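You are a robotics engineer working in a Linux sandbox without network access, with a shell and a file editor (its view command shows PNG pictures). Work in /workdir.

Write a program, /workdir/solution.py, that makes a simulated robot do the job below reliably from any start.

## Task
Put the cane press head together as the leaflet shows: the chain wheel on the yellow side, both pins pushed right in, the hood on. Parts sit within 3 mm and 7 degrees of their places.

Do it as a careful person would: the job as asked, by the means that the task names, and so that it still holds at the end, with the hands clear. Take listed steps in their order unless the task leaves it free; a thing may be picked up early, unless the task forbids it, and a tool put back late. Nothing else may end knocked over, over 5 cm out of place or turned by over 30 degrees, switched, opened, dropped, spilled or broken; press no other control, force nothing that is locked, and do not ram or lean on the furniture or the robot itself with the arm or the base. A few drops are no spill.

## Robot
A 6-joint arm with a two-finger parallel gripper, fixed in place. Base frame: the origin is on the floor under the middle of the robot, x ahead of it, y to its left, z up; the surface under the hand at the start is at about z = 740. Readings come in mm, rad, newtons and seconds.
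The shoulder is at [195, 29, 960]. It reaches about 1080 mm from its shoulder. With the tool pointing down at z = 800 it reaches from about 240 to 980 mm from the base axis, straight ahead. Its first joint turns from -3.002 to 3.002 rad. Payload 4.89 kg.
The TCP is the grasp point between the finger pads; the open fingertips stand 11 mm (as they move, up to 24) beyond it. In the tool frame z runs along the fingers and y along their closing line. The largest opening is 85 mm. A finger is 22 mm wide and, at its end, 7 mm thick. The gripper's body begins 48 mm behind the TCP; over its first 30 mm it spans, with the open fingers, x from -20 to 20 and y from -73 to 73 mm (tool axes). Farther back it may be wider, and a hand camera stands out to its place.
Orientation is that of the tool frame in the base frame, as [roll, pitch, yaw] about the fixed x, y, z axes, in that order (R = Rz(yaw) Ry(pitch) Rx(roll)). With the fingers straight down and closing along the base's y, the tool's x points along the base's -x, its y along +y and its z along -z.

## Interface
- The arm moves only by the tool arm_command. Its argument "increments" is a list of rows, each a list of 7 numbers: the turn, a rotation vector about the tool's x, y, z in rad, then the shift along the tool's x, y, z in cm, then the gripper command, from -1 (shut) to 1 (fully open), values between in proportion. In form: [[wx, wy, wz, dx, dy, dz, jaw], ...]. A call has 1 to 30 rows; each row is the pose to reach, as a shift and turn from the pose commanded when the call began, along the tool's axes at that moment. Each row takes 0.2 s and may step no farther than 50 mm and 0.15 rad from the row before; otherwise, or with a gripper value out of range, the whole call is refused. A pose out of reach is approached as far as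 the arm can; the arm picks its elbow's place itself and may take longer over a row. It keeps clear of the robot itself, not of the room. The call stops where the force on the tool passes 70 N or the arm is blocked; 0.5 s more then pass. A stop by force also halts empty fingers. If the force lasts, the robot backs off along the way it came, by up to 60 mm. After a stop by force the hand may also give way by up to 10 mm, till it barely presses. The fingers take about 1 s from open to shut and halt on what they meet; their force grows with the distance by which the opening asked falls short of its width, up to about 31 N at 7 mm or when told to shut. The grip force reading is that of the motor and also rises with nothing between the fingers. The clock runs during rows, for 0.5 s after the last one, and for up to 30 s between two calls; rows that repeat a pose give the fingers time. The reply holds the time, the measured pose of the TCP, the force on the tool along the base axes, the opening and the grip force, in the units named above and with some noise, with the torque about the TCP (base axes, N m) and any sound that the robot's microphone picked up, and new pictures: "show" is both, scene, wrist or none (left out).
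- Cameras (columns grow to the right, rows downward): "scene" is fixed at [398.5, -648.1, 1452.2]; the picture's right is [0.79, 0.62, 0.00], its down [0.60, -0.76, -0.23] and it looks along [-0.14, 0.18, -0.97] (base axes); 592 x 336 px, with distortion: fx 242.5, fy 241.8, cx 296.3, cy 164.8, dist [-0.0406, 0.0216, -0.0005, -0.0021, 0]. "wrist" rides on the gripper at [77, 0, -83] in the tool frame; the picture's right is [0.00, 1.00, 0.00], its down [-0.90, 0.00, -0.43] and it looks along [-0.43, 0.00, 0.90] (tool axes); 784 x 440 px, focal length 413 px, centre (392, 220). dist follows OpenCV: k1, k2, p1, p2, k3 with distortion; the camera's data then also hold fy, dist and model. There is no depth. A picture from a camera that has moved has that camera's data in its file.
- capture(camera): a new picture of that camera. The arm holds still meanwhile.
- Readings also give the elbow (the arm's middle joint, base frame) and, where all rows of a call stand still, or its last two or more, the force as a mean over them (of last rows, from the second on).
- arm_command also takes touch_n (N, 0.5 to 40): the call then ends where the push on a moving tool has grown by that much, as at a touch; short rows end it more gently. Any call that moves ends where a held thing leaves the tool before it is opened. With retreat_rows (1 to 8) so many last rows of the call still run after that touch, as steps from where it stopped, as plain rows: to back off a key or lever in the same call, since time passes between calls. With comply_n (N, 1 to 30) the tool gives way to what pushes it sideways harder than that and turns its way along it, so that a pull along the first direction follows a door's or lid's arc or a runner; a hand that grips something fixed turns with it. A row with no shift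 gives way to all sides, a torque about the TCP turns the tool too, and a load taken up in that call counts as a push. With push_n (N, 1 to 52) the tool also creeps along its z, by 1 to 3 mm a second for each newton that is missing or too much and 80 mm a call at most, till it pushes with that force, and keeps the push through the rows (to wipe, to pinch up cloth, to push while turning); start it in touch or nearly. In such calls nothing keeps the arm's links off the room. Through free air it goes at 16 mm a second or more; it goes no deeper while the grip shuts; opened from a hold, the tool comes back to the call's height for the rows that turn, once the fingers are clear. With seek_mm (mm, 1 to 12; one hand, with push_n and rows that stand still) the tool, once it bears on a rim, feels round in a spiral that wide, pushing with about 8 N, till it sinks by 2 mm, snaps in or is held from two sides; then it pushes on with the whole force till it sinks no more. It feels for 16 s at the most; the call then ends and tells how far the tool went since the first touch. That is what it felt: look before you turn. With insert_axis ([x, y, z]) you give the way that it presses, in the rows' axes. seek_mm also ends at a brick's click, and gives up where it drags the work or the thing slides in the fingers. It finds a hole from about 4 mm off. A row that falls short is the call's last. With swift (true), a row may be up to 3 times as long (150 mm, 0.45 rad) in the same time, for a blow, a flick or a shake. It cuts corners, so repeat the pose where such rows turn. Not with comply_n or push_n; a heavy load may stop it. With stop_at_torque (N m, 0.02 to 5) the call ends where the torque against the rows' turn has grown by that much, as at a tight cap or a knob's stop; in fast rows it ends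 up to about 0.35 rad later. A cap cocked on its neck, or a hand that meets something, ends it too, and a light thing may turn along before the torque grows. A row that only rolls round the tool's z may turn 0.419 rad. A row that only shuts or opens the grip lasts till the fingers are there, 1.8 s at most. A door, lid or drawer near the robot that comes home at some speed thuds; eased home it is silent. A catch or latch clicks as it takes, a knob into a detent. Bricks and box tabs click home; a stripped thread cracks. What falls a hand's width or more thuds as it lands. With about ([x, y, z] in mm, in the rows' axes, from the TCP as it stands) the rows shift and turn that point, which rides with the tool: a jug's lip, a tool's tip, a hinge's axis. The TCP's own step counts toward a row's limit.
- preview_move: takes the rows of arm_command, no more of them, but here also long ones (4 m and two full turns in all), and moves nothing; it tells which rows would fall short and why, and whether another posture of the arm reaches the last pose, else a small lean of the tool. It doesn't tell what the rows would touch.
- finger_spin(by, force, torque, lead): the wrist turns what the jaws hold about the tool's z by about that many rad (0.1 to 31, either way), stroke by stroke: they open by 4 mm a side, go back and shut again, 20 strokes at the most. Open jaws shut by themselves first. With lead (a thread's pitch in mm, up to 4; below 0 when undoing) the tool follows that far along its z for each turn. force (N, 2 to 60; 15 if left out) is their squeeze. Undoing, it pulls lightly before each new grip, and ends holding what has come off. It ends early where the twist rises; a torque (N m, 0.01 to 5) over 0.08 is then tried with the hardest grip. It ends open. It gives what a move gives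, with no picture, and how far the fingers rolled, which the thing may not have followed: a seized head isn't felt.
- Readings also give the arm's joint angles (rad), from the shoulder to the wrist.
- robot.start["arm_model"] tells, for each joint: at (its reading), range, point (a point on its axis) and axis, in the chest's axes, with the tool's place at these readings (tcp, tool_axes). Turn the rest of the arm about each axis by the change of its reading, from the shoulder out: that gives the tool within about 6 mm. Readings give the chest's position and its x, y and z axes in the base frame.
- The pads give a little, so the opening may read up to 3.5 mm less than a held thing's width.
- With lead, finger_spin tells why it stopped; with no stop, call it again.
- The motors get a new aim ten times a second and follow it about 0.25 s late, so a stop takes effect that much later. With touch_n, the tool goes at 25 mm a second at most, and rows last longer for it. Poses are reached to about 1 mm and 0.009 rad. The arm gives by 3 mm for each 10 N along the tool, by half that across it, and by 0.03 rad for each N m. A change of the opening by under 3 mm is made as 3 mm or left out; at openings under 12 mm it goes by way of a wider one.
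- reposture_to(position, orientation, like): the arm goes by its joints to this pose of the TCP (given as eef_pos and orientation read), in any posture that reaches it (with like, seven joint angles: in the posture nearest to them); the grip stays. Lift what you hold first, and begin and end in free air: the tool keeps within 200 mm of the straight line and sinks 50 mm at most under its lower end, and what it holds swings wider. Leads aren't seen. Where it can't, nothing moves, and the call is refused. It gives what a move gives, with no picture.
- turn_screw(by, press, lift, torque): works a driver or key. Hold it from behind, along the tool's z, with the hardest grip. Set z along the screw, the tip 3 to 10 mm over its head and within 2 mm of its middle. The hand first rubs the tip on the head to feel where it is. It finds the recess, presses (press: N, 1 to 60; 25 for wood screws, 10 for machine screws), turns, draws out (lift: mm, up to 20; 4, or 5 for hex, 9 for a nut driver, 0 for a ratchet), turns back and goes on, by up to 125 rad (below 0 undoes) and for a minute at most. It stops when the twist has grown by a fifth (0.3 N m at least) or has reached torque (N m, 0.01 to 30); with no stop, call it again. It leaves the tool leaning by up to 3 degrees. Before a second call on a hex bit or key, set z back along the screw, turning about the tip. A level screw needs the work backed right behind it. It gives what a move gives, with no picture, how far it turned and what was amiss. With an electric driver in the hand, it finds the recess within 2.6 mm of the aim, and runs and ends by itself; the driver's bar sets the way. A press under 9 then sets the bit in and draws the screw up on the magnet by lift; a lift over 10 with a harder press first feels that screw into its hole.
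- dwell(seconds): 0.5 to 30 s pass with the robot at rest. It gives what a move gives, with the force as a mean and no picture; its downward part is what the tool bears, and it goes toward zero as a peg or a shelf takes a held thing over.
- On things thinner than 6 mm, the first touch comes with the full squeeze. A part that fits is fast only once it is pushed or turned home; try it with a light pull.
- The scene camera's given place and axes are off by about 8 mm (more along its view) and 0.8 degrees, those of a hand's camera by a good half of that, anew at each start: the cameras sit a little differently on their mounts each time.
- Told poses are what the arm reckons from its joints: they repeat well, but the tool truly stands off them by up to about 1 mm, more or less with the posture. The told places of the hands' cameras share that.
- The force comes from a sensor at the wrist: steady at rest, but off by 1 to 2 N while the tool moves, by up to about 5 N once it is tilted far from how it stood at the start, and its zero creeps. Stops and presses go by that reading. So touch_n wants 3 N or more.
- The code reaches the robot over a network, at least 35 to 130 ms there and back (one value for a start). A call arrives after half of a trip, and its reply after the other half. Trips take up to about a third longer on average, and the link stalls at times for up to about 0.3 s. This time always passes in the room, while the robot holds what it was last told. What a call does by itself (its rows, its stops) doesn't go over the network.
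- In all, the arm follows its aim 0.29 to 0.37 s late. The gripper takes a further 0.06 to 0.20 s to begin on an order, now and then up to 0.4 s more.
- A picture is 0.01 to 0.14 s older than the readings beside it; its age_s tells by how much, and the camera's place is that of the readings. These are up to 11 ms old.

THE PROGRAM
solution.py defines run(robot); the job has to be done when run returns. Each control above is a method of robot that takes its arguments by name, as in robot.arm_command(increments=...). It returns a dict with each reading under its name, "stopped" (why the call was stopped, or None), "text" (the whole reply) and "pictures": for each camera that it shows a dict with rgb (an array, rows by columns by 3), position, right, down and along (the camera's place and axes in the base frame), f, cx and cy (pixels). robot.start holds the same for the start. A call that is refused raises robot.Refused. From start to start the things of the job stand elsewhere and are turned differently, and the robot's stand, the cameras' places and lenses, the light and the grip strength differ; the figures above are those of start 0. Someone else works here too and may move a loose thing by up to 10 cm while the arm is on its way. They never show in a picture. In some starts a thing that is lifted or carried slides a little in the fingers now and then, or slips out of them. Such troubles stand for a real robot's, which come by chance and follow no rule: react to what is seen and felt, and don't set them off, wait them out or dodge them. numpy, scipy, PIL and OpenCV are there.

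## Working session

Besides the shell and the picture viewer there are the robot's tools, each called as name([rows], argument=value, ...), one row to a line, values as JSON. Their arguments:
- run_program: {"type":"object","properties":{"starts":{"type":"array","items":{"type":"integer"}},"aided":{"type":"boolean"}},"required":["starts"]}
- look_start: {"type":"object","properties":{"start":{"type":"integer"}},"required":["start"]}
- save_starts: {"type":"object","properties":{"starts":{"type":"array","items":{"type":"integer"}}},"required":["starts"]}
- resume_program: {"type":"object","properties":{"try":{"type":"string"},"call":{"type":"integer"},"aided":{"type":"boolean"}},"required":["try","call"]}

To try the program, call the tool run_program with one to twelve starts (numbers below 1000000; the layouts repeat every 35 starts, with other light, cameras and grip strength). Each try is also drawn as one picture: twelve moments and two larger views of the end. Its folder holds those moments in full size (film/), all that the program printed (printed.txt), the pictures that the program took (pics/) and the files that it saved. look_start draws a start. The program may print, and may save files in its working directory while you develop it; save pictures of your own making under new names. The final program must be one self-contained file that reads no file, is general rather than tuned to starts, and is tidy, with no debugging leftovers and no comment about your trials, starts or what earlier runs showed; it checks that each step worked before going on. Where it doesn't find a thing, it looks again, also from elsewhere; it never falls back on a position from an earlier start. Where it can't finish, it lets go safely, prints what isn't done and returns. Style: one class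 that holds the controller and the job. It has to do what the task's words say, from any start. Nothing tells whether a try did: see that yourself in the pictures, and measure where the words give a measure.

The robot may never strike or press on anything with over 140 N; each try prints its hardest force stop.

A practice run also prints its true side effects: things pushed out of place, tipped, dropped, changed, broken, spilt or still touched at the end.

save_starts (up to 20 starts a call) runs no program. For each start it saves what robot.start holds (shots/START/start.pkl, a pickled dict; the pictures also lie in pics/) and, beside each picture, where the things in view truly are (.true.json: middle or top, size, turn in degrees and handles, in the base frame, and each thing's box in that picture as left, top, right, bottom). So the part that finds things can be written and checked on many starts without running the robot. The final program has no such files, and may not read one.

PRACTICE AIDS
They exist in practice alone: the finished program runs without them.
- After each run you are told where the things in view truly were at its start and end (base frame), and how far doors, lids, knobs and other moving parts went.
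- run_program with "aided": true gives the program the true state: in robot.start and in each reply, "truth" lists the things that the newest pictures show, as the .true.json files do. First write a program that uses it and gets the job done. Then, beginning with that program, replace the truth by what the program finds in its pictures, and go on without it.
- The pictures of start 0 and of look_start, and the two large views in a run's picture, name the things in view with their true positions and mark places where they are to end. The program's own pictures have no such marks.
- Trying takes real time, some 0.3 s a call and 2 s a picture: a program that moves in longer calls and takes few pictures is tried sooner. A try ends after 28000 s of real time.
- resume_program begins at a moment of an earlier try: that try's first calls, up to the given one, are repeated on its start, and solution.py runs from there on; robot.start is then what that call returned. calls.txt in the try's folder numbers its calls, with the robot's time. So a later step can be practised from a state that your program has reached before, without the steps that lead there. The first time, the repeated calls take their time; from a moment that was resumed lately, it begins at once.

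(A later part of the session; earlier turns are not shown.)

run_program(starts=[108,114,110,111,115,116,117,118,119,120,121,122], aided=true)

```text
start 108: the program ran to its end; ended at 658 s after 302 calls; force stops 0; side effects: none; picture: runs/020_start108/film.png
truly, at the start (base frame, mm): cane press frame middle [830.0, -370.0, 823.0], turned -90.0 degrees; bronze bearing middle [927.0, -329.0, 751.0], turned 13.0 degrees; bronze bearing middle [706.0, -372.0, 751.0], turned -106.0 degrees; nylon bearing middle [886.0, -247.0, 758.0], turned -87.0 degrees; nylon bearing middle [711.0, -303.0, 761.0], turned 145.0 degrees; cap bearing middle [889.0, -25.0, 768.0], turned -98.0 degrees; cap bearing middle [752.0, -63.0, 768.0], turned -174.0 degrees; juice pan middle [755.0, 62.0, 755.0], turned 11.0 degrees; locking pin middle [732.0, -137.0, 769.0], turned -87.0 degrees; locking pin middle [735.0, -197.0, 769.0], turned -87.0 degrees; drive roller middle [804.0, -676.0, 778.0], turned -1.0 degrees; plain roller middle [892.0, -674.0, 778.0], turned -1.0 degrees; roller hood middle [673.0, -596.0, 769.0], turned -60.0 degrees; cane bearing board middle [795.0, -99.0, 755.0], turned -87.0 degrees
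truly, at the end (base frame, mm): cane press frame middle [830.0, -370.0, 823.0], turned -90.0 degrees; bronze bearing middle [830.0, -431.0, 789.0], turned 89.0 degrees; bronze bearing middle [830.0, -310.0, 789.0], turned -90.0 degrees; nylon bearing middle [830.0, -310.0, 821.0], turned -90.0 degrees; nylon bearing middle [829.0, -431.0, 821.0], turned 90.0 degrees; cap bearing middle [830.0, -430.0, 860.0], turned -90.0 degrees; cap bearing middle [830.0, -310.0, 860.0], turned -90.0 degrees; juice pan middle [829.0, -370.0, 763.0], turned 90.0 degrees; locking pin middle [825.0, -310.0, 882.0], turned -90.0 degrees; locking pin middle [825.0, -430.0, 882.0], turned -90.0 degrees; drive roller middle [830.0, -374.0, 799.0], turned 180.0 degrees; plain roller middle [830.0, -371.0, 841.0], turned -180.0 degrees; roller hood middle [830.0, -369.0, 917.0], turned -90.0 degrees; cane press head leaflet middle [1114.0, -398.0, 873.0], turned -103.0 degrees; cane bearing board middle [795.0, -99.0, 755.0], turned -87.0 degrees; cane roller board middle [793.0, -673.0, 759.0], turned -91.0 degrees
The press head is assembled.
cpu 63 calls 302

start 114: the program ran to its end; ended at 1962 s after 867 calls; force stops 0; side effects: none; picture: runs/020_start114/film.png
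truly, at the start (base frame, mm): cane press frame middle [644.0, -389.0, 823.0], turned -135.0 degrees; bronze bearing middle [512.0, -283.0, 751.0], turned 149.0 degrees; bronze bearing middle [603.0, -294.0, 751.0], turned -85.0 degrees; nylon bearing middle [721.0, -461.0, 761.0], turned 163.0 degrees; nylon bearing middle [932.0, -283.0, 753.0], turned -82.0 degrees; cap bearing middle [658.0, -117.0, 768.0], turned -48.0 degrees; cap bearing middle [856.0, -311.0, 768.0], turned -171.0 degrees; juice pan middle [906.0, -37.0, 756.0], turned -35.0 degrees; locking pin middle [739.0, -135.0, 769.0], turned -130.0 degrees; locking pin middle [701.0, -182.0, 769.0], turned -130.0 degrees; drive roller middle [415.0, -594.0, 778.0], turned -45.0 degrees; plain roller middle [480.0, -654.0, 778.0], turned -45.0 degrees; roller hood middle [317.0, -493.0, 769.0], turned -115.0 degrees
truly, at the end (base frame, mm): cane press frame middle [644.0, -389.0, 823.0], turned -135.0 degrees; bronze bearing middle [687.0, -346.0, 789.0], turned 45.0 degrees; bronze bearing middle [600.0, -431.0, 789.0], turned -136.0 degrees; nylon bearing middle [721.0, -461.0, 761.0], turned 163.0 degrees; nylon bearing middle [932.0, -283.0, 753.0], turned -82.0 degrees; cap bearing middle [658.0, -117.0, 768.0], turned -48.0 degrees; cap bearing middle [856.0, -311.0, 768.0], turned -171.0 degrees; juice pan middle [643.0, -388.0, 763.0], turned 45.0 degrees; locking pin middle [739.0, -135.0, 769.0], turned -130.0 degrees; locking pin middle [701.0, -182.0, 769.0], turned -130.0 degrees; drive roller middle [416.0, -594.0, 778.0], turned -44.0 degrees; plain roller middle [480.0, -654.0, 778.0], turned -45.0 degrees; roller hood middle [317.0, -493.0, 769.0], turned -115.0 degrees;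 cane roller board middle [409.0, -584.0, 759.0], turned -135.0 degrees
Setback: the bronze bearing slipped out of the fingers.
Setback: the arm was stopped on its way.
Setback: the arm was stopped on its way.
Setback: the arm was stopped on its way.
Setback: the arm was stopped on its way.
Setback: the arm was stopped on its way.
Setback: the arm was stopped on its way.
Setback: the arm was stopped on its way.
Setback: the arm was stopped on its way.
Setback: the arm was stopped on its way.
Setback: the arm was stopped on its way.
Setback: the arm was stopped on its way.
Setback: the arm was stopped on its way.
Setback: the arm was stopped on its way.
Setback: the arm was stopped on its way.
Setback: the arm was stopped on its way.
Setback: the drive roller doesn't go in.
Setback: the drive roller doesn't go in.
Setback: the drive roller doesn't go in.
Setback: the drive roller doesn't go in.
Not done: drive roller, nylon bearing, nylon bearing, plain roller, cap bearing, cap bearing, pin, pin, hood.
cpu 430 calls 867

start 110: the program ran to its end; ended at 1418 s after 740 calls; force stops 0; side effects: none; picture: runs/020_start110/film.png
truly, at the start (base frame, mm): cane press frame middle [525.0, -682.0, 823.0], turned -140.0 degrees; bronze bearing middle [879.0, -548.0, 751.0], turned -157.0 degrees; bronze bearing middle [758.0, -336.0, 751.0], turned -139.0 degrees; nylon bearing middle [472.0, -555.0, 761.0], turned 127.0 degrees; nylon bearing middle [639.0, -285.0, 771.0], turned 39.0 degrees; cap bearing middle [586.0, -294.0, 763.0], turned -5.0 degrees; cap bearing middle [477.0, -418.0, 763.0], turned -156.0 degrees; juice pan middle [731.0, -530.0, 760.0], turned 21.0 degrees; locking pin middle [595.0, -428.0, 769.0], turned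 -134.0 degrees; locking pin middle [553.0, -472.0, 769.0], turned -134.0 degrees; drive roller middle [283.0, -840.0, 778.0], turned -44.0 degrees; plain roller middle [348.0, -900.0, 778.0], turned -44.0 degrees; roller hood middle [179.0, -787.0, 769.0], turned -153.0 degrees
truly, at the end (base frame, mm): cane press frame middle [525.0, -682.0, 823.0], turned -140.0 degrees; bronze bearing middle [572.0, -644.0, 789.0], turned -139.0 degrees; bronze bearing middle [480.0, -721.0, 789.0], turned -140.0 degrees; nylon bearing middle [479.0, -721.0, 821.0], turned 40.0 degrees; nylon bearing middle [571.0, -643.0, 821.0], turned 40.0 degrees; cap bearing middle [479.0, -720.0, 860.0], turned -140.0 degrees; juice pan middle [526.0, -682.0, 763.0], turned 40.0 degrees; locking pin middle [595.0, -428.0, 769.0], turned -134.0 degrees; locking pin middle [553.0, -472.0, 769.0], turned -134.0 degrees; drive roller middle [523.0, -684.0, 799.0], turned -50.0 degrees; plain roller middle [525.0, -683.0, 841.0], turned 130.0 degrees; roller hood middle [179.0, -787.0, 769.0], turned -153.0 degrees; cane press head leaflet middle [650.0, -862.0, 873.0], turned -133.0 degrees; cane bearing board middle [665.0, -448.0, 755.0], turned -134.0 degrees
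Setback: the bronze bearing slipped out of the fingers.
Setback: the cap bearing slipped out of the fingers.
Setback: no cap bearing is to be had.
Setback: no cap bearing is to be had.
Setback: no cap bearing is to be had.
Setback: no cap bearing is to be had.
Setback: no cap bearing is to be had.
Setback: no cap bearing is to be had.
Setback: no cap bearing is to be had.
Setback: no cap bearing is to be had.
Setback: no cap bearing is to be had.
Setback: no cap bearing is to be had.
Setback: no cap bearing is to be had.
Setback: no cap bearing is to be had.
Setback: no cap bearing is to be had.
Setback: no cap bearing is to be had.
Setback: no cap bearing is to be had.
Setback: no cap bearing is to be had.
Setback: no cap bearing is to be had.
Setback: no cap bearing is to be had.
Not done: cap bearing, pin, pin, hood.
cpu 313 calls 740

start 111: the program ran to its end; ended at 647 s after 305 calls; force stops 0; side effects: none; picture: runs/020_start111/film.png
truly, at the start (base frame, mm): cane press frame middle [448.0, -760.0, 823.0], turned -145.0 degrees; bronze bearing middle [707.0, -649.0, 758.0], turned -121.0 degrees; bronze bearing middle [670.0, -382.0, 751.0], turned 68.0 degrees; nylon bearing middle [373.0, -509.0, 761.0], turned -32.0 degrees; nylon bearing middle [432.0, -590.0, 761.0], turned -118.0 degrees; cap bearing middle [775.0, -601.0, 758.0], turned 81.0 degrees; cap bearing middle [803.0, -493.0, 758.0], turned 169.0 degrees; juice pan middle [534.0, -391.0, 760.0], turned 122.0 degrees; locking pin middle [531.0, -509.0, 769.0], turned -135.0 degrees; locking pin middle [488.0, -551.0, 769.0], turned -135.0 degrees; drive roller middle [200.0, -909.0, 778.0], turned -47.0 degrees; plain roller middle [262.0, -972.0, 778.0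], turned -47.0 degrees; roller hood middle [156.0, -814.0, 769.0], turned 44.0 degrees; cane roller board middle [194.0, -899.0, 759.0], turned -137.0 degrees
truly, at the end (base frame, mm): cane press frame middle [448.0, -760.0, 823.0], turned -145.0 degrees; bronze bearing middle [398.0, -796.0, 789.0], turned -145.0 degrees; bronze bearing middle [497.0, -726.0, 789.0], turned 35.0 degrees; nylon bearing middle [497.0, -726.0, 821.0], turned -144.0 degrees; nylon bearing middle [399.0, -795.0, 821.0], turned -145.0 degrees; cap bearing middle [497.0, -726.0, 860.0], turned 35.0 degrees; cap bearing middle [399.0, -795.0, 860.0], turned 35.0 degrees; juice pan middle [448.0, -759.0, 763.0], turned -145.0 degrees; locking pin middle [494.0, -721.0, 882.0], turned -145.0 degrees; locking pin middle [396.0, -791.0, 882.0], turned -145.0 degrees; drive roller middle [447.0, -762.0, 799.0], turned 125.0 degrees; plain roller middle [448.0, -761.0, 841.0], turned 125.0 degrees; roller hood middle [447.0, -760.0, 917.0], turned 35.0 degrees; cane press head leaflet middle [646.0, -932.0, 873.0], turned -127.0 degrees; cane roller board middle [194.0, -899.0, 759.0], turned -137.0 degrees; cane bearing board middle [601.0, -530.0, 755.0], turned -135.0 degrees
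Setback: the nylon bearing has been moved.
The press head is assembled.
cpu 64 calls 305

start 115: the program ran to its end; ended at 676 s after 305 calls; force stops 0; side effects: none; picture: runs/020_start115/film.png
truly, at the start (base frame, mm): cane press frame middle [287.0, -750.0, 823.0], turned -135.0 degrees; bronze bearing middle [338.0, -843.0, 751.0], turned -16.0 degrees; bronze bearing middle [461.0, -376.0, 761.0], turned 32.0 degrees; nylon bearing middle [233.0, -640.0, 761.0], turned -19.0 degrees; nylon bearing middle [442.0, -604.0, 771.0], turned 46.0 degrees; cap bearing middle [423.0, -428.0, 768.0], turned -130.0 degrees; cap bearing middle [534.0, -403.0, 758.0], turned 2.0 degrees; juice pan middle [628.0, -537.0, 758.0], turned 135.0 degrees; locking pin middle [376.0, -504.0, 769.0], turned -140.0 degrees; locking pin middle [331.0, -543.0, 769.0], turned -140.0 degrees; drive roller middle [67.0, -901.0, 778.0], turned -46.0 degrees; plain roller middle [130.0, -962.0, 778.0], turned -46.0 degrees; roller hood middle [71.0, -744.0, 769.0], turned -150.0 degrees; cane bearing board middle [445.0, -531.0, 755.0], turned -140.0 degrees
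truly, at the end (base frame, mm): cane press frame middle [287.0, -750.0, 823.0], turned -135.0 degrees; bronze bearing middle [329.0, -707.0, 789.0], turned -136.0 degrees; bronze bearing middle [245.0, -793.0, 789.0], turned 46.0 degrees; nylon bearing middle [244.0, -793.0, 821.0], turned -134.0 degrees; nylon bearing middle [329.0, -707.0, 821.0], turned 45.0 degrees; cap bearing middle [329.0, -707.0, 860.0], turned -135.0 degrees; cap bearing middle [244.0, -793.0, 860.0], turned 45.0 degrees; juice pan middle [287.0, -751.0, 763.0], turned -134.0 degrees; locking pin middle [325.0, -703.0, 882.0], turned -135.0 degrees; locking pin middle [241.0, -789.0, 882.0], turned -135.0 degrees; drive roller middle [285.0, -752.0, 799.0], turned -44.0 degrees; plain roller middle [287.0, -750.0, 841.0], turned -45.0 degrees; roller hood middle [286.0, -749.0, 917.0], turned -135.0 degrees; cane press head leaflet middle [461.0, -943.0, 873.0], turned -130.0 degrees; cane roller board middle [60.0, -891.0, 759.0], turned -136.0 degrees; cane bearing board middle [445.0, -531.0, 755.0], turned -140.0 degrees
Setback: the pan has been moved.
The press head is assembled.
cpu 71 calls 305

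start 116: the program ran to its end; ended at 591 s after 277 calls; force stops 0; side effects: none; picture: runs/020_start116/film.png
truly, at the start (base frame, mm): cane press frame middle [680.0, -70.0, 823.0], turned -90.0 degrees; bronze bearing middle [595.0, 244.0, 761.0], turned 18.0 degrees; bronze bearing middle [487.0, 130.0, 757.0], turned 61.0 degrees; nylon bearing middle [791.0, 389.0, 761.0], turned 28.0 degrees; nylon bearing middle [860.0, 248.0, 761.0], turned 133.0 degrees; cap bearing middle [781.0, -17.0, 758.0], turned -26.0 degrees; cap bearing middle [496.0, 290.0, 768.0], turned 96.0 degrees; juice pan middle [556.0, -54.0, 750.0], turned 128.0 degrees; locking pin middle [581.0, 177.0, 769.0], turned -81.0 degrees; locking pin middle [591.0, 118.0, 769.0], turned -81.0 degrees; drive roller middle [655.0, -338.0, 778.0], turned -2.0 degrees; plain roller middle [743.0, -339.0, 778.0], turned -2.0 degrees; roller hood middle [525.0, -366.0, 769.0], turned 49.0 degrees; cane bearing board middle [640.0, 221.0, 755.0], turned -81.0 degrees
truly, at the end (base frame, mm): cane press frame middle [680.0, -70.0, 823.0], turned -90.0 degrees; bronze bearing middle [680.0, -130.0, 789.0], turned 90.0 degrees; bronze bearing middle [680.0, -10.0, 789.0], turned 91.0 degrees; nylon bearing middle [680.0, -131.0, 821.0], turned 90.0 degrees; nylon bearing middle [679.0, -10.0, 821.0], turned 90.0 degrees; cap bearing middle [680.0, -131.0, 860.0], turned -90.0 degrees; cap bearing middle [681.0, -9.0, 860.0], turned 90.0 degrees; juice pan middle [681.0, -70.0, 763.0], turned -90.0 degrees; locking pin middle [675.0, -10.0, 882.0], turned -90.0 degrees; locking pin middle [675.0, -130.0, 882.0], turned -90.0 degrees; drive roller middle [679.0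, -73.0, 799.0], turned 0.0 degrees; plain roller middle [680.0, -69.0, 841.0], turned -180.0 degrees; roller hood middle [679.0, -70.0, 917.0], turned 90.0 degrees; cane roller board middle [644.0, -335.0, 759.0], turned -92.0 degrees; cane press head leaflet middle [957.0, -67.0, 873.0], turned -80.0 degrees
The press head is assembled.
cpu 55 calls 277

start 117: the program ran to its end; ended at 668 s after 324 calls; force stops 0; side effects: none; picture: runs/020_start117/film.png
truly, at the start (base frame, mm): cane press frame middle [705.0, 514.0, 823.0], turned -38.0 degrees; bronze bearing middle [385.0, 498.0, 756.0], turned 124.0 degrees; bronze bearing middle [431.0, 827.0, 761.0], turned 103.0 degrees; nylon bearing middle [465.0, 776.0, 771.0], turned 18.0 degrees; nylon bearing middle [583.0, 669.0, 771.0], turned -68.0 degrees; cap bearing middle [356.0, 819.0, 758.0], turned 141.0 degrees; cap bearing middle [594.0, 783.0, 758.0], turned -117.0 degrees; juice pan middle [290.0, 643.0, 760.0], turned -120.0 degrees; locking pin middle [436.0, 591.0, 769.0], turned -42.0 degrees; locking pin middle [481.0, 551.0, 769.0], turned -42.0 degrees; drive roller middle [862.0, 290.0, 778.0], turned 44.0 degrees; plain roller middle [924.0, 352.0, 778.0], turned 44.0 degrees; roller hood middle [722.0, 197.0, 769.0], turned 122.0 degrees
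truly, at the end (base frame, mm): cane press frame middle [706.0, 514.0, 823.0], turned -38.0 degrees; bronze bearing middle [658.0, 551.0, 789.0], turned 142.0 degrees; bronze bearing middle [753.0, 478.0, 789.0], turned 143.0 degrees; nylon bearing middle [658.0, 551.0, 821.0], turned 143.0 degrees; nylon bearing middle [753.0, 477.0, 821.0], turned -38.0 degrees; cap bearing middle [752.0, 477.0, 860.0], turned 142.0 degrees; cap bearing middle [658.0, 550.0, 860.0], turned -38.0 degrees; juice pan middle [706.0, 514.0, 763.0], turned 142.0 degrees; locking pin middle [655.0, 546.0, 882.0], turned -38.0 degrees; locking pin middle [750.0, 473.0, 882.0], turned -38.0 degrees; drive roller middle [708.0, 512.0, 799.0], turned 52.0 degrees; plain roller middle [706.0, 514.0, 841.0], turned -128.0 degrees; roller hood middle [705.0, 514.0, 917.0], turned -38.0 degrees; cane press head leaflet middle [862.0, 718.0, 873.0], turned -46.0 degrees; cane roller board middle [852.0, 284.0, 759.0], turned -46.0 degrees; cane bearing board middle [453.0, 663.0, 755.0], turned -42.0 degrees
Setback: the hood slipped out of the fingers.
The press head is assembled.
cpu 61 calls 324

start 118: the program ran to its end; ended at 655 s after 294 calls; force stops 0; side effects: none; picture: runs/020_start118/film.png
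truly, at the start (base frame, mm): cane press frame middle [499.0, -621.0, 823.0], turned -130.0 degrees; bronze bearing middle [513.0, -273.0, 751.0], turned -76.0 degrees; bronze bearing middle [446.0, -499.0, 751.0], turned -156.0 degrees; nylon bearing middle [611.0, -522.0, 753.0], turned 104.0 degrees; nylon bearing middle [727.0, -397.0, 771.0], turned 67.0 degrees; cap bearing middle [787.0, -263.0, 763.0], turned 111.0 degrees; cap bearing middle [700.0, -182.0, 768.0], turned -15.0 degrees; juice pan middle [860.0, -328.0, 757.0], turned -57.0 degrees; locking pin middle [617.0, -324.0, 769.0], turned -139.0 degrees; locking pin middle [572.0, -363.0, 769.0], turned -139.0 degrees; drive roller middle [273.0, -794.0, 778.0], turned -50.0 degrees; roller hood middle [209.0, -754.0, 769.0], turned 39.0 degrees; cane bearing board middle [686.0, -351.0, 755.0], turned -139.0 degrees
truly, at the end (base frame, mm): cane press frame middle [499.0, -621.0, 823.0], turned -130.0 degrees; bronze bearing middle [538.0, -575.0, 789.0], turned -130.0 degrees; bronze bearing middle [461.0, -667.0, 789.0], turned -130.0 degrees; nylon bearing middle [461.0, -667.0, 821.0], turned 50.0 degrees; nylon bearing middle [538.0, -574.0, 821.0], turned 50.0 degrees; cap bearing middle [461.0, -667.0, 860.0], turned 50.0 degrees; cap bearing middle [537.0, -574.0, 860.0], turned -130.0 degrees; juice pan middle [500.0, -622.0, 763.0], turned 50.0 degrees; locking pin middle [534.0, -571.0, 882.0], turned -130.0 degrees; locking pin middle [457.0, -664.0, 882.0], turned -130.0 degrees; drive roller middle [498.0, -622.0, 799.0], turned -40.0 degrees; plain roller middle [499.0, -621.0, 841.0], turned 140.0 degrees; roller hood middle [499.0, -620.0, 917.0], turned 50.0 degrees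; cane press head leaflet middle [709.0, -799.0, 873.0], turned -125.0 degrees; cane roller board middle [266.0, -782.0, 759.0], turned -140.0 degrees
The press head is assembled.
cpu 65 calls 294

start 119: the program ran to its end; ended at 590 s after 275 calls; force stops 0; side effects: none; picture: runs/020_start119/film.png
truly, at the start (base frame, mm): cane press frame middle [823.0, -204.0, 823.0], turned -88.0 degrees; bronze bearing middle [605.0, 83.0, 751.0], turned -64.0 degrees; bronze bearing middle [992.0, 131.0, 751.0], turned -81.0 degrees; nylon bearing middle [648.0, -48.0, 771.0], turned -14.0 degrees; nylon bearing middle [941.0, -260.0, 761.0], turned -2.0 degrees; cap bearing middle [743.0, 136.0, 768.0], turned -128.0 degrees; cap bearing middle [653.0, 198.0, 763.0], turned -172.0 degrees; juice pan middle [683.0, -131.0, 750.0], turned 157.0 degrees; locking pin middle [717.0, 29.0, 769.0], turned -85.0 degrees; locking pin middle [723.0, -31.0, 769.0], turned -85.0 degrees; drive roller middle [785.0, -496.0, 778.0], turned 3.0 degrees; plain roller middle [873.0, -489.0, 778.0], turned 3.0 degrees; roller hood middle [687.0, -423.0, 769.0], turned -68.0 degrees
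truly, at the end (base frame, mm): cane press frame middle [823.0, -204.0, 823.0], turned -88.0 degrees; bronze bearing middle [820.0, -144.0, 789.0], turned -88.0 degrees; bronze bearing middle [825.0, -264.0, 789.0], turned -88.0 degrees; nylon bearing middle [825.0, -265.0, 821.0], turned -88.0 degrees; nylon bearing middle [820.0, -145.0, 821.0], turned -88.0 degrees; cap bearing middle [825.0, -264.0, 860.0], turned -88.0 degrees; cap bearing middle [820.0, -144.0, 860.0], turned -88.0 degrees; juice pan middle [822.0, -204.0, 763.0], turned 93.0 degrees; locking pin middle [820.0, -264.0, 882.0], turned -88.0 degrees; locking pin middle [815.0, -145.0, 882.0], turned -88.0 degrees; drive roller middle [822.0, -208.0, 799.0], turned 3.0 degrees; plain roller middle [823.0, -205.0, 841.0], turned 2.0 degrees; roller hood middle [822.0, -205.0, 917.0], turned -88.0 degrees; cane press head leaflet middle [1088.0, -210.0, 873.0], turned -85.0 degrees; cane roller board middle [774.0, -494.0, 759.0], turned -87.0 degrees; cane bearing board middle [779.0, 69.0, 755.0], turned -85.0 degrees
The press head is assembled.
cpu 52 calls 275

start 120: the program ran to its end; ended at 691 s after 312 calls; force stops 0; side effects: none; picture: runs/020_start120/film.png
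truly, at the start (base frame, mm): cane press frame middle [852.0, -327.0, 823.0], turned -107.0 degrees; bronze bearing middle [923.0, 101.0, 751.0], turned 179.0 degrees; bronze bearing middle [744.0, -2.0, 761.0], turned -147.0 degrees; nylon bearing middle [624.0, -170.0, 761.0], turned 137.0 degrees; nylon bearing middle [981.0, -77.0, 757.0], turned 58.0 degrees; cap bearing middle [715.0, -271.0, 758.0], turned 71.0 degrees; cap bearing middle [757.0, 95.0, 763.0], turned 154.0 degrees; juice pan middle [836.0, 116.0, 756.0], turned 82.0 degrees; locking pin middle [735.0, -84.0, 769.0], turned -90.0 degrees; locking pin middle [735.0, -144.0, 769.0], turned -90.0 degrees; drive roller middle [805.0, -611.0, 778.0], turned -1.0 degrees; plain roller middle [893.0, -611.0, 778.0], turned -1.0 degrees; roller hood middle [678.0, -629.0, 769.0], turned 134.0 degrees
truly, at the end (base frame, mm): cane press frame middle [852.0, -327.0, 823.0], turned -107.0 degrees; bronze bearing middle [834.0, -385.0, 789.0], turned 73.0 degrees; bronze bearing middle [870.0, -269.0, 789.0], turned -108.0 degrees; nylon bearing middle [870.0, -270.0, 821.0], turned 73.0 degrees; nylon bearing middle [833.0, -385.0, 821.0], turned -107.0 degrees; cap bearing middle [870.0, -269.0, 860.0], turned 73.0 degrees; cap bearing middle [834.0, -384.0, 860.0], turned 72.0 degrees; juice pan middle [853.0, -326.0, 763.0], turned 72.0 degrees; locking pin middle [865.0, -268.0, 882.0], turned -107.0 degrees; locking pin middle [829.0, -382.0, 882.0], turned -107.0 degrees; drive roller middle [851.0, -331.0, 799.0], turned 163.0 degrees; plain roller middle [852.0, -327.0, 841.0], turned 163.0 degrees; roller hood middle [852.0, -327.0, 917.0], turned 72.0 degrees; cane press head leaflet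 middle [1113.0, -334.0, 873.0], turned -100.0 degrees; cane roller board middle [794.0, -608.0, 759.0], turned -91.0 degrees; cane bearing board middle [800.0, -50.0, 755.0], turned -90.0 degrees
The press head is assembled.
cpu 61 calls 312

start 121: the program ran to its end; ended at 589 s after 286 calls; force stops 0; side effects: none; picture: runs/020_start121/film.png
truly, at the start (base frame, mm): cane press frame middle [626.0, 382.0, 823.0], turned -62.0 degrees; bronze bearing middle [531.0, 221.0, 751.0], turned -24.0 degrees; bronze bearing middle [538.0, 538.0, 761.0], turned 117.0 degrees; nylon bearing middle [346.0, 585.0, 771.0], turned -38.0 degrees; nylon bearing middle [429.0, 796.0, 761.0], turned -125.0 degrees; cap bearing middle [483.0, 566.0, 768.0], turned 95.0 degrees; cap bearing middle [534.0, 749.0, 758.0], turned 142.0 degrees; juice pan middle [317.0, 684.0, 759.0], turned -62.0 degrees; locking pin middle [378.0, 508.0, 769.0], turned -49.0 degrees; locking pin middle [417.0, 462.0, 769.0], turned -49.0 degrees; drive roller middle [830.0, 182.0, 778.0], turned 45.0 degrees; plain roller middle [890.0, 246.0, 778.0], turned 45.0 degrees; roller hood middle [768.0, 79.0, 769.0], turned -130.0 degrees
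truly, at the end (base frame, mm): cane press frame middle [626.0, 382.0, 823.0], turned -62.0 degrees; bronze bearing middle [598.0, 436.0, 789.0], turned -63.0 degrees; bronze bearing middle [654.0, 330.0, 789.0], turned 118.0 degrees; nylon bearing middle [599.0, 435.0, 821.0], turned -63.0 degrees; nylon bearing middle [654.0, 329.0, 821.0], turned -63.0 degrees; cap bearing middle [598.0, 435.0, 860.0], turned 117.0 degrees; cap bearing middle [654.0, 329.0, 860.0], turned 118.0 degrees; juice pan middle [626.0, 382.0, 763.0], turned -62.0 degrees; locking pin middle [594.0, 434.0, 882.0], turned -63.0 degrees; locking pin middle [649.0, 327.0, 882.0], turned -62.0 degrees; drive roller middle [628.0, 380.0, 799.0], turned 27.0 degrees; plain roller middle [626.0, 383.0, 841.0], turned 28.0 degrees; roller hood middle [626.0, 382.0, 917.0], turned -62.0 degrees; cane roller board middle [820.0, 176.0, 759.0], turned -45.0 degrees; cane press head leaflet middle [845.0, 582.0, 873.0], turned -41.0 degrees
The press head is assembled.
cpu 65 calls 286

start 122: the program ran to its end; ended at 675 s after 305 calls; force stops 0; side effects: none; picture: runs/020_start122/film.png
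truly, at the start (base frame, mm): cane press frame middle [656.0, -190.0, 823.0], turned -87.0 degrees; bronze bearing middle [841.0, 189.0, 751.0], turned -173.0 degrees; bronze bearing middle [664.0, 45.0, 761.0], turned -26.0 degrees; nylon bearing middle [776.0, -136.0, 761.0], turned 17.0 degrees; nylon bearing middle [649.0, 240.0, 771.0], turned -26.0 degrees; cap bearing middle [708.0, 136.0, 768.0], turned 74.0 degrees; cap bearing middle [806.0, 129.0, 758.0], turned -42.0 degrees; juice pan middle [519.0, -161.0, 750.0], turned -126.0 degrees; locking pin middle [573.0, 71.0, 769.0], turned -84.0 degrees; locking pin middle [580.0, 11.0, 769.0], turned -84.0 degrees; drive roller middle [654.0, -464.0, 778.0], turned 0.0 degrees; plain roller middle [742.0, -462.0, 778.0], turned 0.0 degrees; roller hood middle [514.0, -424.0, 769.0], turned 84.0 degrees
truly, at the end (base frame, mm): cane press frame middle [656.0, -190.0, 823.0], turned -87.0 degrees; bronze bearing middle [654.0, -129.0, 789.0], turned -85.0 degrees; bronze bearing middle [659.0, -250.0, 789.0], turned -89.0 degrees; nylon bearing middle [660.0, -249.0, 821.0], turned 93.0 degrees; nylon bearing middle [654.0, -129.0, 821.0], turned -87.0 degrees; cap bearing middle [654.0, -129.0, 860.0], turned 93.0 degrees; cap bearing middle [659.0, -249.0, 860.0], turned -88.0 degrees; juice pan middle [656.0, -189.0, 763.0], turned 93.0 degrees; locking pin middle [649.0, -130.0, 882.0], turned -88.0 degrees; locking pin middle [654.0, -250.0, 882.0], turned -87.0 degrees; drive roller middle [656.0, -192.0, 799.0], turned 3.0 degrees; plain roller middle [657.0, -189.0, 841.0], turned -177.0 degrees; roller hood middle [656.0, -190.0, 917.0], turned 93.0 degrees; cane roller board middle [642.0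, -462.0, 759.0], turned -90.0 degrees; cane press head leaflet middle [963.0, -142.0, 873.0], turned -77.0 degrees
Setback: the pan has been moved.
The press head is assembled.
cpu 68 calls 305
```

```bash
cd /workdir; export OMP_NUM_THREADS=1 OPENBLAS_NUM_THREADS=1; sort -k2 -n tmp/mem.log | tail -1; pkill -f "sleep 20"; f=runs/020_start114/trace.txt; n=$(grep -n "slipped" $f | head -1 | cut -d: -f1); sed -n "$((n-12)),$((n+95))p" $f | cut -c1-170
```

```text
18:15:41 2572 1412
67 137s  do bronze bearing cpu 20
67 137s   inspect 
71 146s    identify bronze bearing sup 0.73 len 1273 match 0 merit 0.55 err[-1 -1 0] tilt0[18 -168 11] up[-0.00 -0.01 1.00]
71 146s    shake 0.73 -> 0.73 [0.0 0.0 0.0 0.0 0.0 0.0]
71 146s   direct cost 2.8 lean 0/0 short 55 open 41 w 25
71 146s   pick 
73 148s    fit bronze bearing sup 0.76 len 688 err[-1 -1 0] tilt0 moved [0.1 -0.0 -0.0 -0.0 -0.0 -0.1]
75 152s    creep True left [0.2 -0.0 -0.4] F [-0.4 0.2 0.5]
76 154s    fingers 0 -> 25.5 F [0.1 0.5 0.2]
77 155s   insert bronze bearing 
78       STOP stopped in row 7: the held thing left the tool; the commande [0.3 -0.3 0.1] open 0.0
78       EXTRA {'heard': 'thud'}
78 157s    RAISE the bronze bearing slipped out of the fingers
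78 157s  back_off 
78 157s  survey cpu 22
78 157s   find_frame 
87 173s    calibrate 
87 173s     fit frame sup 0.64 len 11903 err[-0 -1 1] tilt0 moved [0.2 -0.2 0.7 0.0 -0.0 0.1]
103 194s   calibrate 
103 194s    fit frame sup 0.61 len 22941 err[-0 -1 1] tilt0 moved [0.1 0.0 0.1 -0.0 -0.0 -0.1]
103 194s   identify leaflet sup 0.60 len 3179 match 0 merit 0.47 err[-0 2 1] tilt0[-6 290 1] up[-0.00 -0.00 1.00]
103 194s   identify leaflet sup 0.59 len 3178 match 0 merit 0.47 err[-0 2 1] tilt0[-6 290 1] up[-0.00 -0.00 1.00]
103 194s   identify leaflet sup 0.65 len 3089 match 0 merit 0.51 err[-0 2 1] tilt0[-6 290 0] up[-0.00 -0.00 1.00]
103 194s   locate board 0.53 [-288 -50 -1] up[-0.00 0.00 1.00] | 0.46 [304 -28 -1] up[0.00 0.00 1.00]
103 194s   locate hood 0.58 [305 -157 29] up[0.00 -0.01 1.00]
103 194s   locate drive roller 0.39 [305 -16 36] up[-0.02 0.27 0.96]
103 194s   locate plain roller 0.53 [303 72 38] up[-0.00 0.16 0.99]
103 194s   locate pin 0.53 [-184 -139 29] up[-0.01 -0.09 1.00] | 0.49 [-244 -145 29] up[0.02 -0.06 1.00]
103 194s   locate nylon bearing 0.63 [-4 106 21] up[0.00 0.00 1.00] | 0.56 [-279 129 12] up[-1.00 0.01 -0.01]
103 194s   locate cap bearing 0.57 [-205 96 28] up[0.01 0.00 1.00] | 0.57 [-202 -182 28] up[-0.01 -0.00 1.00]
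103 194s   locate bronze bearing 0.58 [6 -119 11] up[0.00 -0.00 -1.00]
103 194s  do bronze bearing cpu 35
103 194s   inspect 
107 213s    identify bronze bearing sup 0.65 len 1047 match 0 merit 0.45 err[-13 49 1] tilt0[6 -119 11] up[0.00 -0.01 -1.00]
107 213s    shake 0.65 -> 0.65 [0.0 0.0 0.0 0.0 0.0 0.0]
107 213s   direct None
107 213s   rest cost 2.2 lean 35/55[500 -120 17] up[0.00 1.00 0.00]
107 213s   pick 
109 218s    fit bronze bearing sup 0.68 len 482 err[-14 49 1] tilt0 moved [-0.9 0.5 0.0 -0.0 -0.0 -0.2]
111 222s    creep True left [0.5 -0.3 0.5] F [1.7 -1.0 -3.3]
112 224s    fingers 0 -> 25.5 F [-1.7 -0.4 -2.5]
113 225s   put_down 
116       STOP stopped in row 13: the force on the tool changed by as much  [0.2 1.8 0.1] open 25.5
116 239s    creep False left [-0.1 -0.2 5.5] F [-1.4 -1.1 0.1]
116 239s    let go F [-1.4 -1.1 0.1] at [499.9 -120.3 17.5]
117 240s     fingers 35 -> 35.1 F [-0.1 1.7 0.0]
118 242s   inspect 
122 250s    identify bronze bearing sup 0.69 len 1234 match 0 merit 0.59 err[-0 -0 1] tilt90[500 -123 17] up[-0.00 1.00 0.01]
122 250s    shake 0.69 -> 0.69 [0.0 0.0 0.0 0.0 0.0 0.0]
122 250s   direct cost 9.2 lean 59/30 short 59 open 41 w 25
122 250s   rest cost 1.9 lean 54/35[500 -120 11] up[0.00 0.00 1.00]
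122 250s   pick 
123       EXTRA {'out of reach, approached as far as the arm can': "row 11 (row 11: the arm would meet the robot's body; short by 10.0 mm and 0.07 rad)"}
123 255s    RAISE the arm was stopped on its way
123 255s  back_off 
123 255s  survey cpu 41
123 255s   find_frame 
131 268s    calibrate 
131 268s     fit frame sup 0.63 len 12053 err[-0 -1 1] tilt0 moved [-0.1 -0.0 -0.2 0.0 0.0 -0.1]
147 287s   calibrate 
147 287s    fit frame sup 0.60 len 20783 err[-0 -1 1] tilt0 moved [0.1 0.1 0.2 0.0 0.0 0.1]
147 287s   identify leaflet sup 0.47 len 3590 match 0 merit 0.40 err[-1 1 2] tilt0[-6 289 2] up[-0.00 -0.00 1.00]
147 287s   identify leaflet sup 0.49 len 3368 match 0 merit 0.41 err[-0 1 2] tilt0[-6 289 1] up[-0.00 -0.00 1.00]
147 287s   identify leaflet sup 0.50 len 3136 match 0 merit 0.41 err[-1 1 2] tilt0[-6 289 1] up[-0.00 -0.00 1.00]
147 287s   locate board 0.60 [-288 -50 -1] up[-0.00 0.00 1.00] | 0.45 [304 -28 -0] up[0.00 0.00 1.00]
147 287s   locate hood 0.55 [306 -156 29] up[-0.00 -0.01 1.00]
147 287s   locate drive roller 0.39 [304 -16 37] up[0.00 -0.54 0.84]
147 287s   locate plain roller 0.55 [303 72 38] up[0.00 0.21 0.98]
147 287s   locate pin 0.53 [-184 -139 29] up[0.02 0.06 1.00] | 0.44 [-244 -145 28] up[-0.03 -0.27 0.96]
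147 287s   locate nylon bearing 0.71 [-4 106 21] up[-0.00 0.00 1.00] | 0.63 [-279 129 12] up[-1.00 0.01 0.00]
147 287s   locate cap bearing 0.58 [-205 96 27] up[0.00 -0.01 1.00] | 0.57 [-202 -183 28] up[0.01 -0.01 1.00]
147 287s   locate bronze bearing 0.47 [501 -123 16] up[-0.01 1.00 -0.04]
147 287s  do bronze bearing cpu 54
147 287s   inspect 
151 308s    identify bronze bearing sup 0.74 len 1236 match 0 merit 0.63 err[-1 -0 1] tilt90[500 -123 17] up[-0.00 1.00 0.01]
151 308s    shake 0.74 -> 0.74 [0.0 0.0 0.0 0.0 0.0 0.0]
151 308s   direct cost 9.2 lean 59/30 short 59 open 41 w 25
151 308s   rest cost 2.3 lean 54/35[-360 -160 20] up[0.00 0.00 1.00]
151 308s   pick 
153       EXTRA {'out of reach, approached as far as the arm can': "row 2 (row 2: the arm would meet the robot's body; short by 7.0 mm and 0.157 rad)"}
153 317s    RAISE the arm was stopped on its way
153 317s  back_off 
153 317s  survey cpu 56
153 317s   find_frame 
161 330s    calibrate 
161 330s     fit frame sup 0.66 len 11461 err[-1 -1 1] tilt0 moved [-0.3 -0.1 -0.0 0.0 -0.0 -0.1]
177 351s   calibrate 
177 351s    fit frame sup 0.60 len 23251 err[-0 -1 1] tilt0 moved [0.1 0.1 0.1 0.0 -0.0 0.0]
177 351s   identify leaflet sup 0.63 len 3591 match 0 merit 0.52 err[0 2 2] tilt0[-5 290 1] up[-0.00 -0.00 1.00]
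177 351s   identify leaflet sup 0.61 len 2800 match 0 merit 0.47 err[0 2 1] tilt0[-5 290 0] up[-0.00 -0.00 1.00]
177 351s   identify leaflet sup 0.59 len 3666 match 0 merit 0.49 err[0 2 2] tilt0[-5 290 1] up[-0.00 -0.00 1.00]
177 351s   locate board 0.57 [-288 -50 -1] up[-0.00 0.00 1.00] | 0.47 [305 -28 -1] up[0.00 0.00 1.00]
177 351s   locate hood 0.62 [306 -156 26] up[0.02 -0.01 1.00]
177 351s   locate drive roller 0.40 [304 -16 38] up[0.01 0.64 0.77]
177 351s   locate plain roller 0.56 [304 72 38] up[0.00 0.18 0.98]
177 351s   locate pin 0.47 [-184 -140 29] up[-0.01 0.12 0.99] | 0.45 [-244 -145 29] up[-0.01 0.19 0.98]
177 351s   locate nylon bearing 0.67 [-4 106 21] up[0.00 0.01 1.00] | 0.60 [-279 129 13] up[-1.00 -0.01 -0.01]
177 351s   locate cap bearing 0.57 [-205 96 28] up[0.01 -0.01 1.00] | 0.55 [-202 -183 28] up[-0.00 -0.01 1.00]
177 351s   locate bronze bearing 0.51 [500 -123 17] up[0.01 1.00 0.01]
177 351s  do bronze bearing cpu 73
177 351s   inspect 
181 373s    identify bronze bearing sup 0.68 len 1227 match 0 merit 0.59 err[-1 -0 1] tilt90[500 -122 17] up[-0.00 1.00 -0.00]
181 373s    shake 0.68 -> 0.68 [0.0 0.0 0.0 0.0 0.0 0.0]
181 373s   direct cost 9.2 lean 60/30 short 59 open 41 w 25
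181 373s   rest cost 2.1 lean 55/35[500 -120 11] up[0.00 0.00 1.00]
181 373s   pick 
182       EXTRA {'out of reach, approached as far as the arm can': "row 11 (row 11: the arm would meet the robot's body; short by 11.0 mm and 0.087 rad)"}
182 378s    RAISE the arm was stopped on its way
```

```bash
cd /workdir; f=runs/020_start110/trace.txt; n=$(grep -n "cap bearing slipped" $f | head -1 | cut -d: -f1); sed -n "$((n-16)),$((n+50))p" $f | cut -c1-190; grep -A3 "left the tool" runs/020_start110/stops.txt | cut -c1-400 | tail -12
```

```text
224 472s       fit frame sup 0.53 len 4672 err[-1 1 0] tilt0 moved [0.1 0.0 0.3 0.0 -0.0 -0.1]
224 472s      fit cap bearing sup 0.66 len 482 err[-2 1 0] tilt0 moved [-1.1 -0.2 0.0 -0.1 0.2 0.2]
224 472s      shake 0.66 -> 0.66 [0.0 0.0 0.0 0.0 0.0 0.0]
224 472s    seat [-1.1 -0.2 0.0 -0.1 0.2 0.2]
224 472s  do cap bearing cpu 59
224 472s   inspect 
228 480s    identify cap bearing sup 0.59 len 1005 match 0 merit 0.46 err[-1 0 -0] tilt23[-133 -233 23] up[0.01 0.38 0.92]
228 480s    shake 0.59 -> 0.59 [0.0 0.0 0.0 0.0 0.0 0.0]
228 480s   direct cost 1.5 lean 22/0 short 0 open 41 w 25
228 480s   pick 
230 487s    fit cap bearing sup 0.61 len 579 err[-1 1 -0] tilt23 moved [0.2 0.5 -0.2 0.0 -0.1 -0.3]
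232 491s    creep True left [0.4 0.6 0.2] F [-0.9 0.1 -0.0]
233 492s    fingers 0 -> 25.5 F [1.0 0.7 0.3]
234 493s   insert cap bearing 
235       STOP stopped in row 6: the held thing left the tool; the commande [1.6 0.2 -0.3] open 0.0
235       EXTRA {'heard': 'thud'}
235 495s    RAISE the cap bearing slipped out of the fingers
235 495s  back_off 
235 495s  survey cpu 63
235 495s   find_frame 
236       EXTRA {'heard': 'thud'}
243 507s    calibrate 
243 507s     fit frame sup 0.63 len 10108 err[-1 1 0] tilt0 moved [-0.2 -0.2 -0.3 0.0 0.0 -0.0]
259 525s   calibrate 
259 525s    fit frame sup 0.60 len 18566 err[-1 1 0] tilt0 moved [-0.0 0.1 0.1 -0.0 0.0 -0.0]
259 525s   identify leaflet sup 0.61 len 4476 match 0 merit 0.52 err[-2 2 1] tilt0[20 220 1] up[-0.00 -0.00 1.00]
259 525s   identify leaflet sup 0.58 len 4123 match 0 merit 0.48 err[-2 2 1] tilt0[20 220 1] up[-0.00 -0.00 1.00]
259 525s   identify leaflet sup 0.61 len 4393 match 0 merit 0.52 err[-2 2 1] tilt0[20 219 2] up[-0.00 -0.00 1.00]
259 525s   locate board 0.64 [-258 -89 -1] up[-0.00 -0.00 1.00] | 0.60 [286 -47 -1] up[0.00 0.00 1.00]
259 525s   locate hood 0.57 [333 -142 25] up[0.00 -0.00 1.00]
259 525s   locate pin 0.49 [-153 -177 29] up[0.02 -0.17 0.98] | 0.41 [-213 -184 28] up[-0.01 -0.03 1.00]
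259 525s   locate cap bearing 
259 525s  do cap bearing cpu 76
259 525s   check cap bearing 
259 525s     view_seat cap bearing 
263 544s      track_frame 
263 544s       fit frame sup 0.56 len 4980 err[-1 1 0] tilt0 moved [-0.1 0.1 -0.1 0.0 -0.0 -0.0]
263 544s      fit cap bearing sup 0.33 len 409 err[-121 5 -1] tilt0 moved [-0.2 3.3 -0.5 -0.7 0.6 -0.1]
263 544s      shake 0.33 -> 0.33 [0.0 0.0 0.0 0.0 0.0 0.0]
263 544s      fit cap bearing sup 0.31 len 458 err[-121 4 4] tilt0 moved [-0.1 3.0 -0.9 0.1 0.6 -0.2]
263 544s      fit cap bearing sup 0.28 len 473 err[-121 4 6] tilt0 moved [-0.1 2.7 -3.9 0.3 -1.8 0.6]
263 544s      fit cap bearing sup 0.28 len 540 err[-121 4 13] tilt0 moved [0.0 2.9 -2.0 0.4 0.1 -0.7]
263 544s      fit cap bearing sup 0.26 len 623 err[-121 4 17] tilt0 moved [-0.1 3.0 -2.6 -0.6 -0.7 -0.5]
263 544s      fit cap bearing sup 0.24 len 663 err[-121 4 21] tilt0 moved [-0.1 2.7 -3.7 3.4 0.1 -0.3]
263 544s      fit cap bearing sup 0.21 len 810 err[-121 4 28] tilt0 moved [0.3 2.6 -2.0 -0.1 0.3 -0.8]
263 544s      fit cap bearing sup 0.23 len 851 err[-120 4 32] tilt0 moved [0.4 2.3 -2.9 0.5 0.6 -0.8]
263 544s      fit cap bearing sup 0.20 len 905 err[-120 3 38] tilt0 moved [0.5 1.5 -2.0 0.9 0.4 -2.3]
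263 544s      fit cap bearing sup 0.21 len 960 err[-120 3 43] tilt0 moved [0.6 1.2 -1.7 0.8 0.1 -2.7]
263 544s      fit cap bearing sup 0.22 len 1037 err[-120 2 50] tilt0 moved [0.7 1.2 -0.0 0.8 -0.1 -2.7]
263 544s      fit cap bearing sup 0.23 len 1102 err[-120 2 56] tilt0 moved [0.6 1.1 0.6 0.2 -0.0 -2.6]
263 544s      fit cap bearing sup 0.21 len 1191 err[-120 2 58] tilt0 moved [0.4 1.0 -1.7 -0.9 -0.8 -2.1]
263 544s      fit cap bearing sup 0.19 len 1219 err[-120 2 64] tilt0 moved [0.6 1.1 -0.8 0.3 -0.0 -2.5]
263 544s      fit cap bearing sup 0.18 len 1251 err[-121 2 70] tilt0 moved [-0.3 1.0 -0.0 0.4 -0.2 -0.6]
263 544s    seat False
263 544s   RAISE no cap bearing is to be had
263 544s  back_off 
263 544s  survey cpu 77
263 544s   find_frame 
271 559s    calibrate 
271 559s     fit frame sup 0.64 len 9761 err[-1 1 0] tilt0 moved [0.3 -0.2 0.1 -0.0 0.0 0.1]
287 578s   calibrate 
287 578s    fit frame sup 0.55 len 20679 err[-1 1 0] tilt0 moved [0.1 0.1 0.2 0.0 0.0 -0.1]
287 578s   identify leaflet sup 0.58 len 3986 match 0 merit 0.48 err[-1 2 1] tilt0[19 220 1] up[-0.00 -0.00 1.00]
287 578s   identify leaflet sup 0.63 len 4092 match 0 merit 0.52 err[-1 2 1] tilt0[19 220 1] up[-0.00 -0.00 1.00]
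287 578s   identify leaflet sup 0.58 len 3785 match 0 merit 0.48 err[-2 2 1] tilt0[19 220 1] up[-0.00 -0.00 1.00]
287 578s   locate board 0.68 [-259 -89 -1] up[-0.00 0.00 1.00] | 0.54 [285 -47 -1] up[0.00 0.00 1.00]
287 578s   locate hood 0.53 [332 -143 26] up[0.01 0.02 1.00]
stopped in row 3: the held thing left the tool; the commanded pose is now the measured one
138 time: 287.2
eef_pos: [517.1, -689.7, 810.7]
orientation: [3.138, 0.007, -2.442]
--
stopped in row 6: the held thing left the tool; the commanded pose is now the measured one
```

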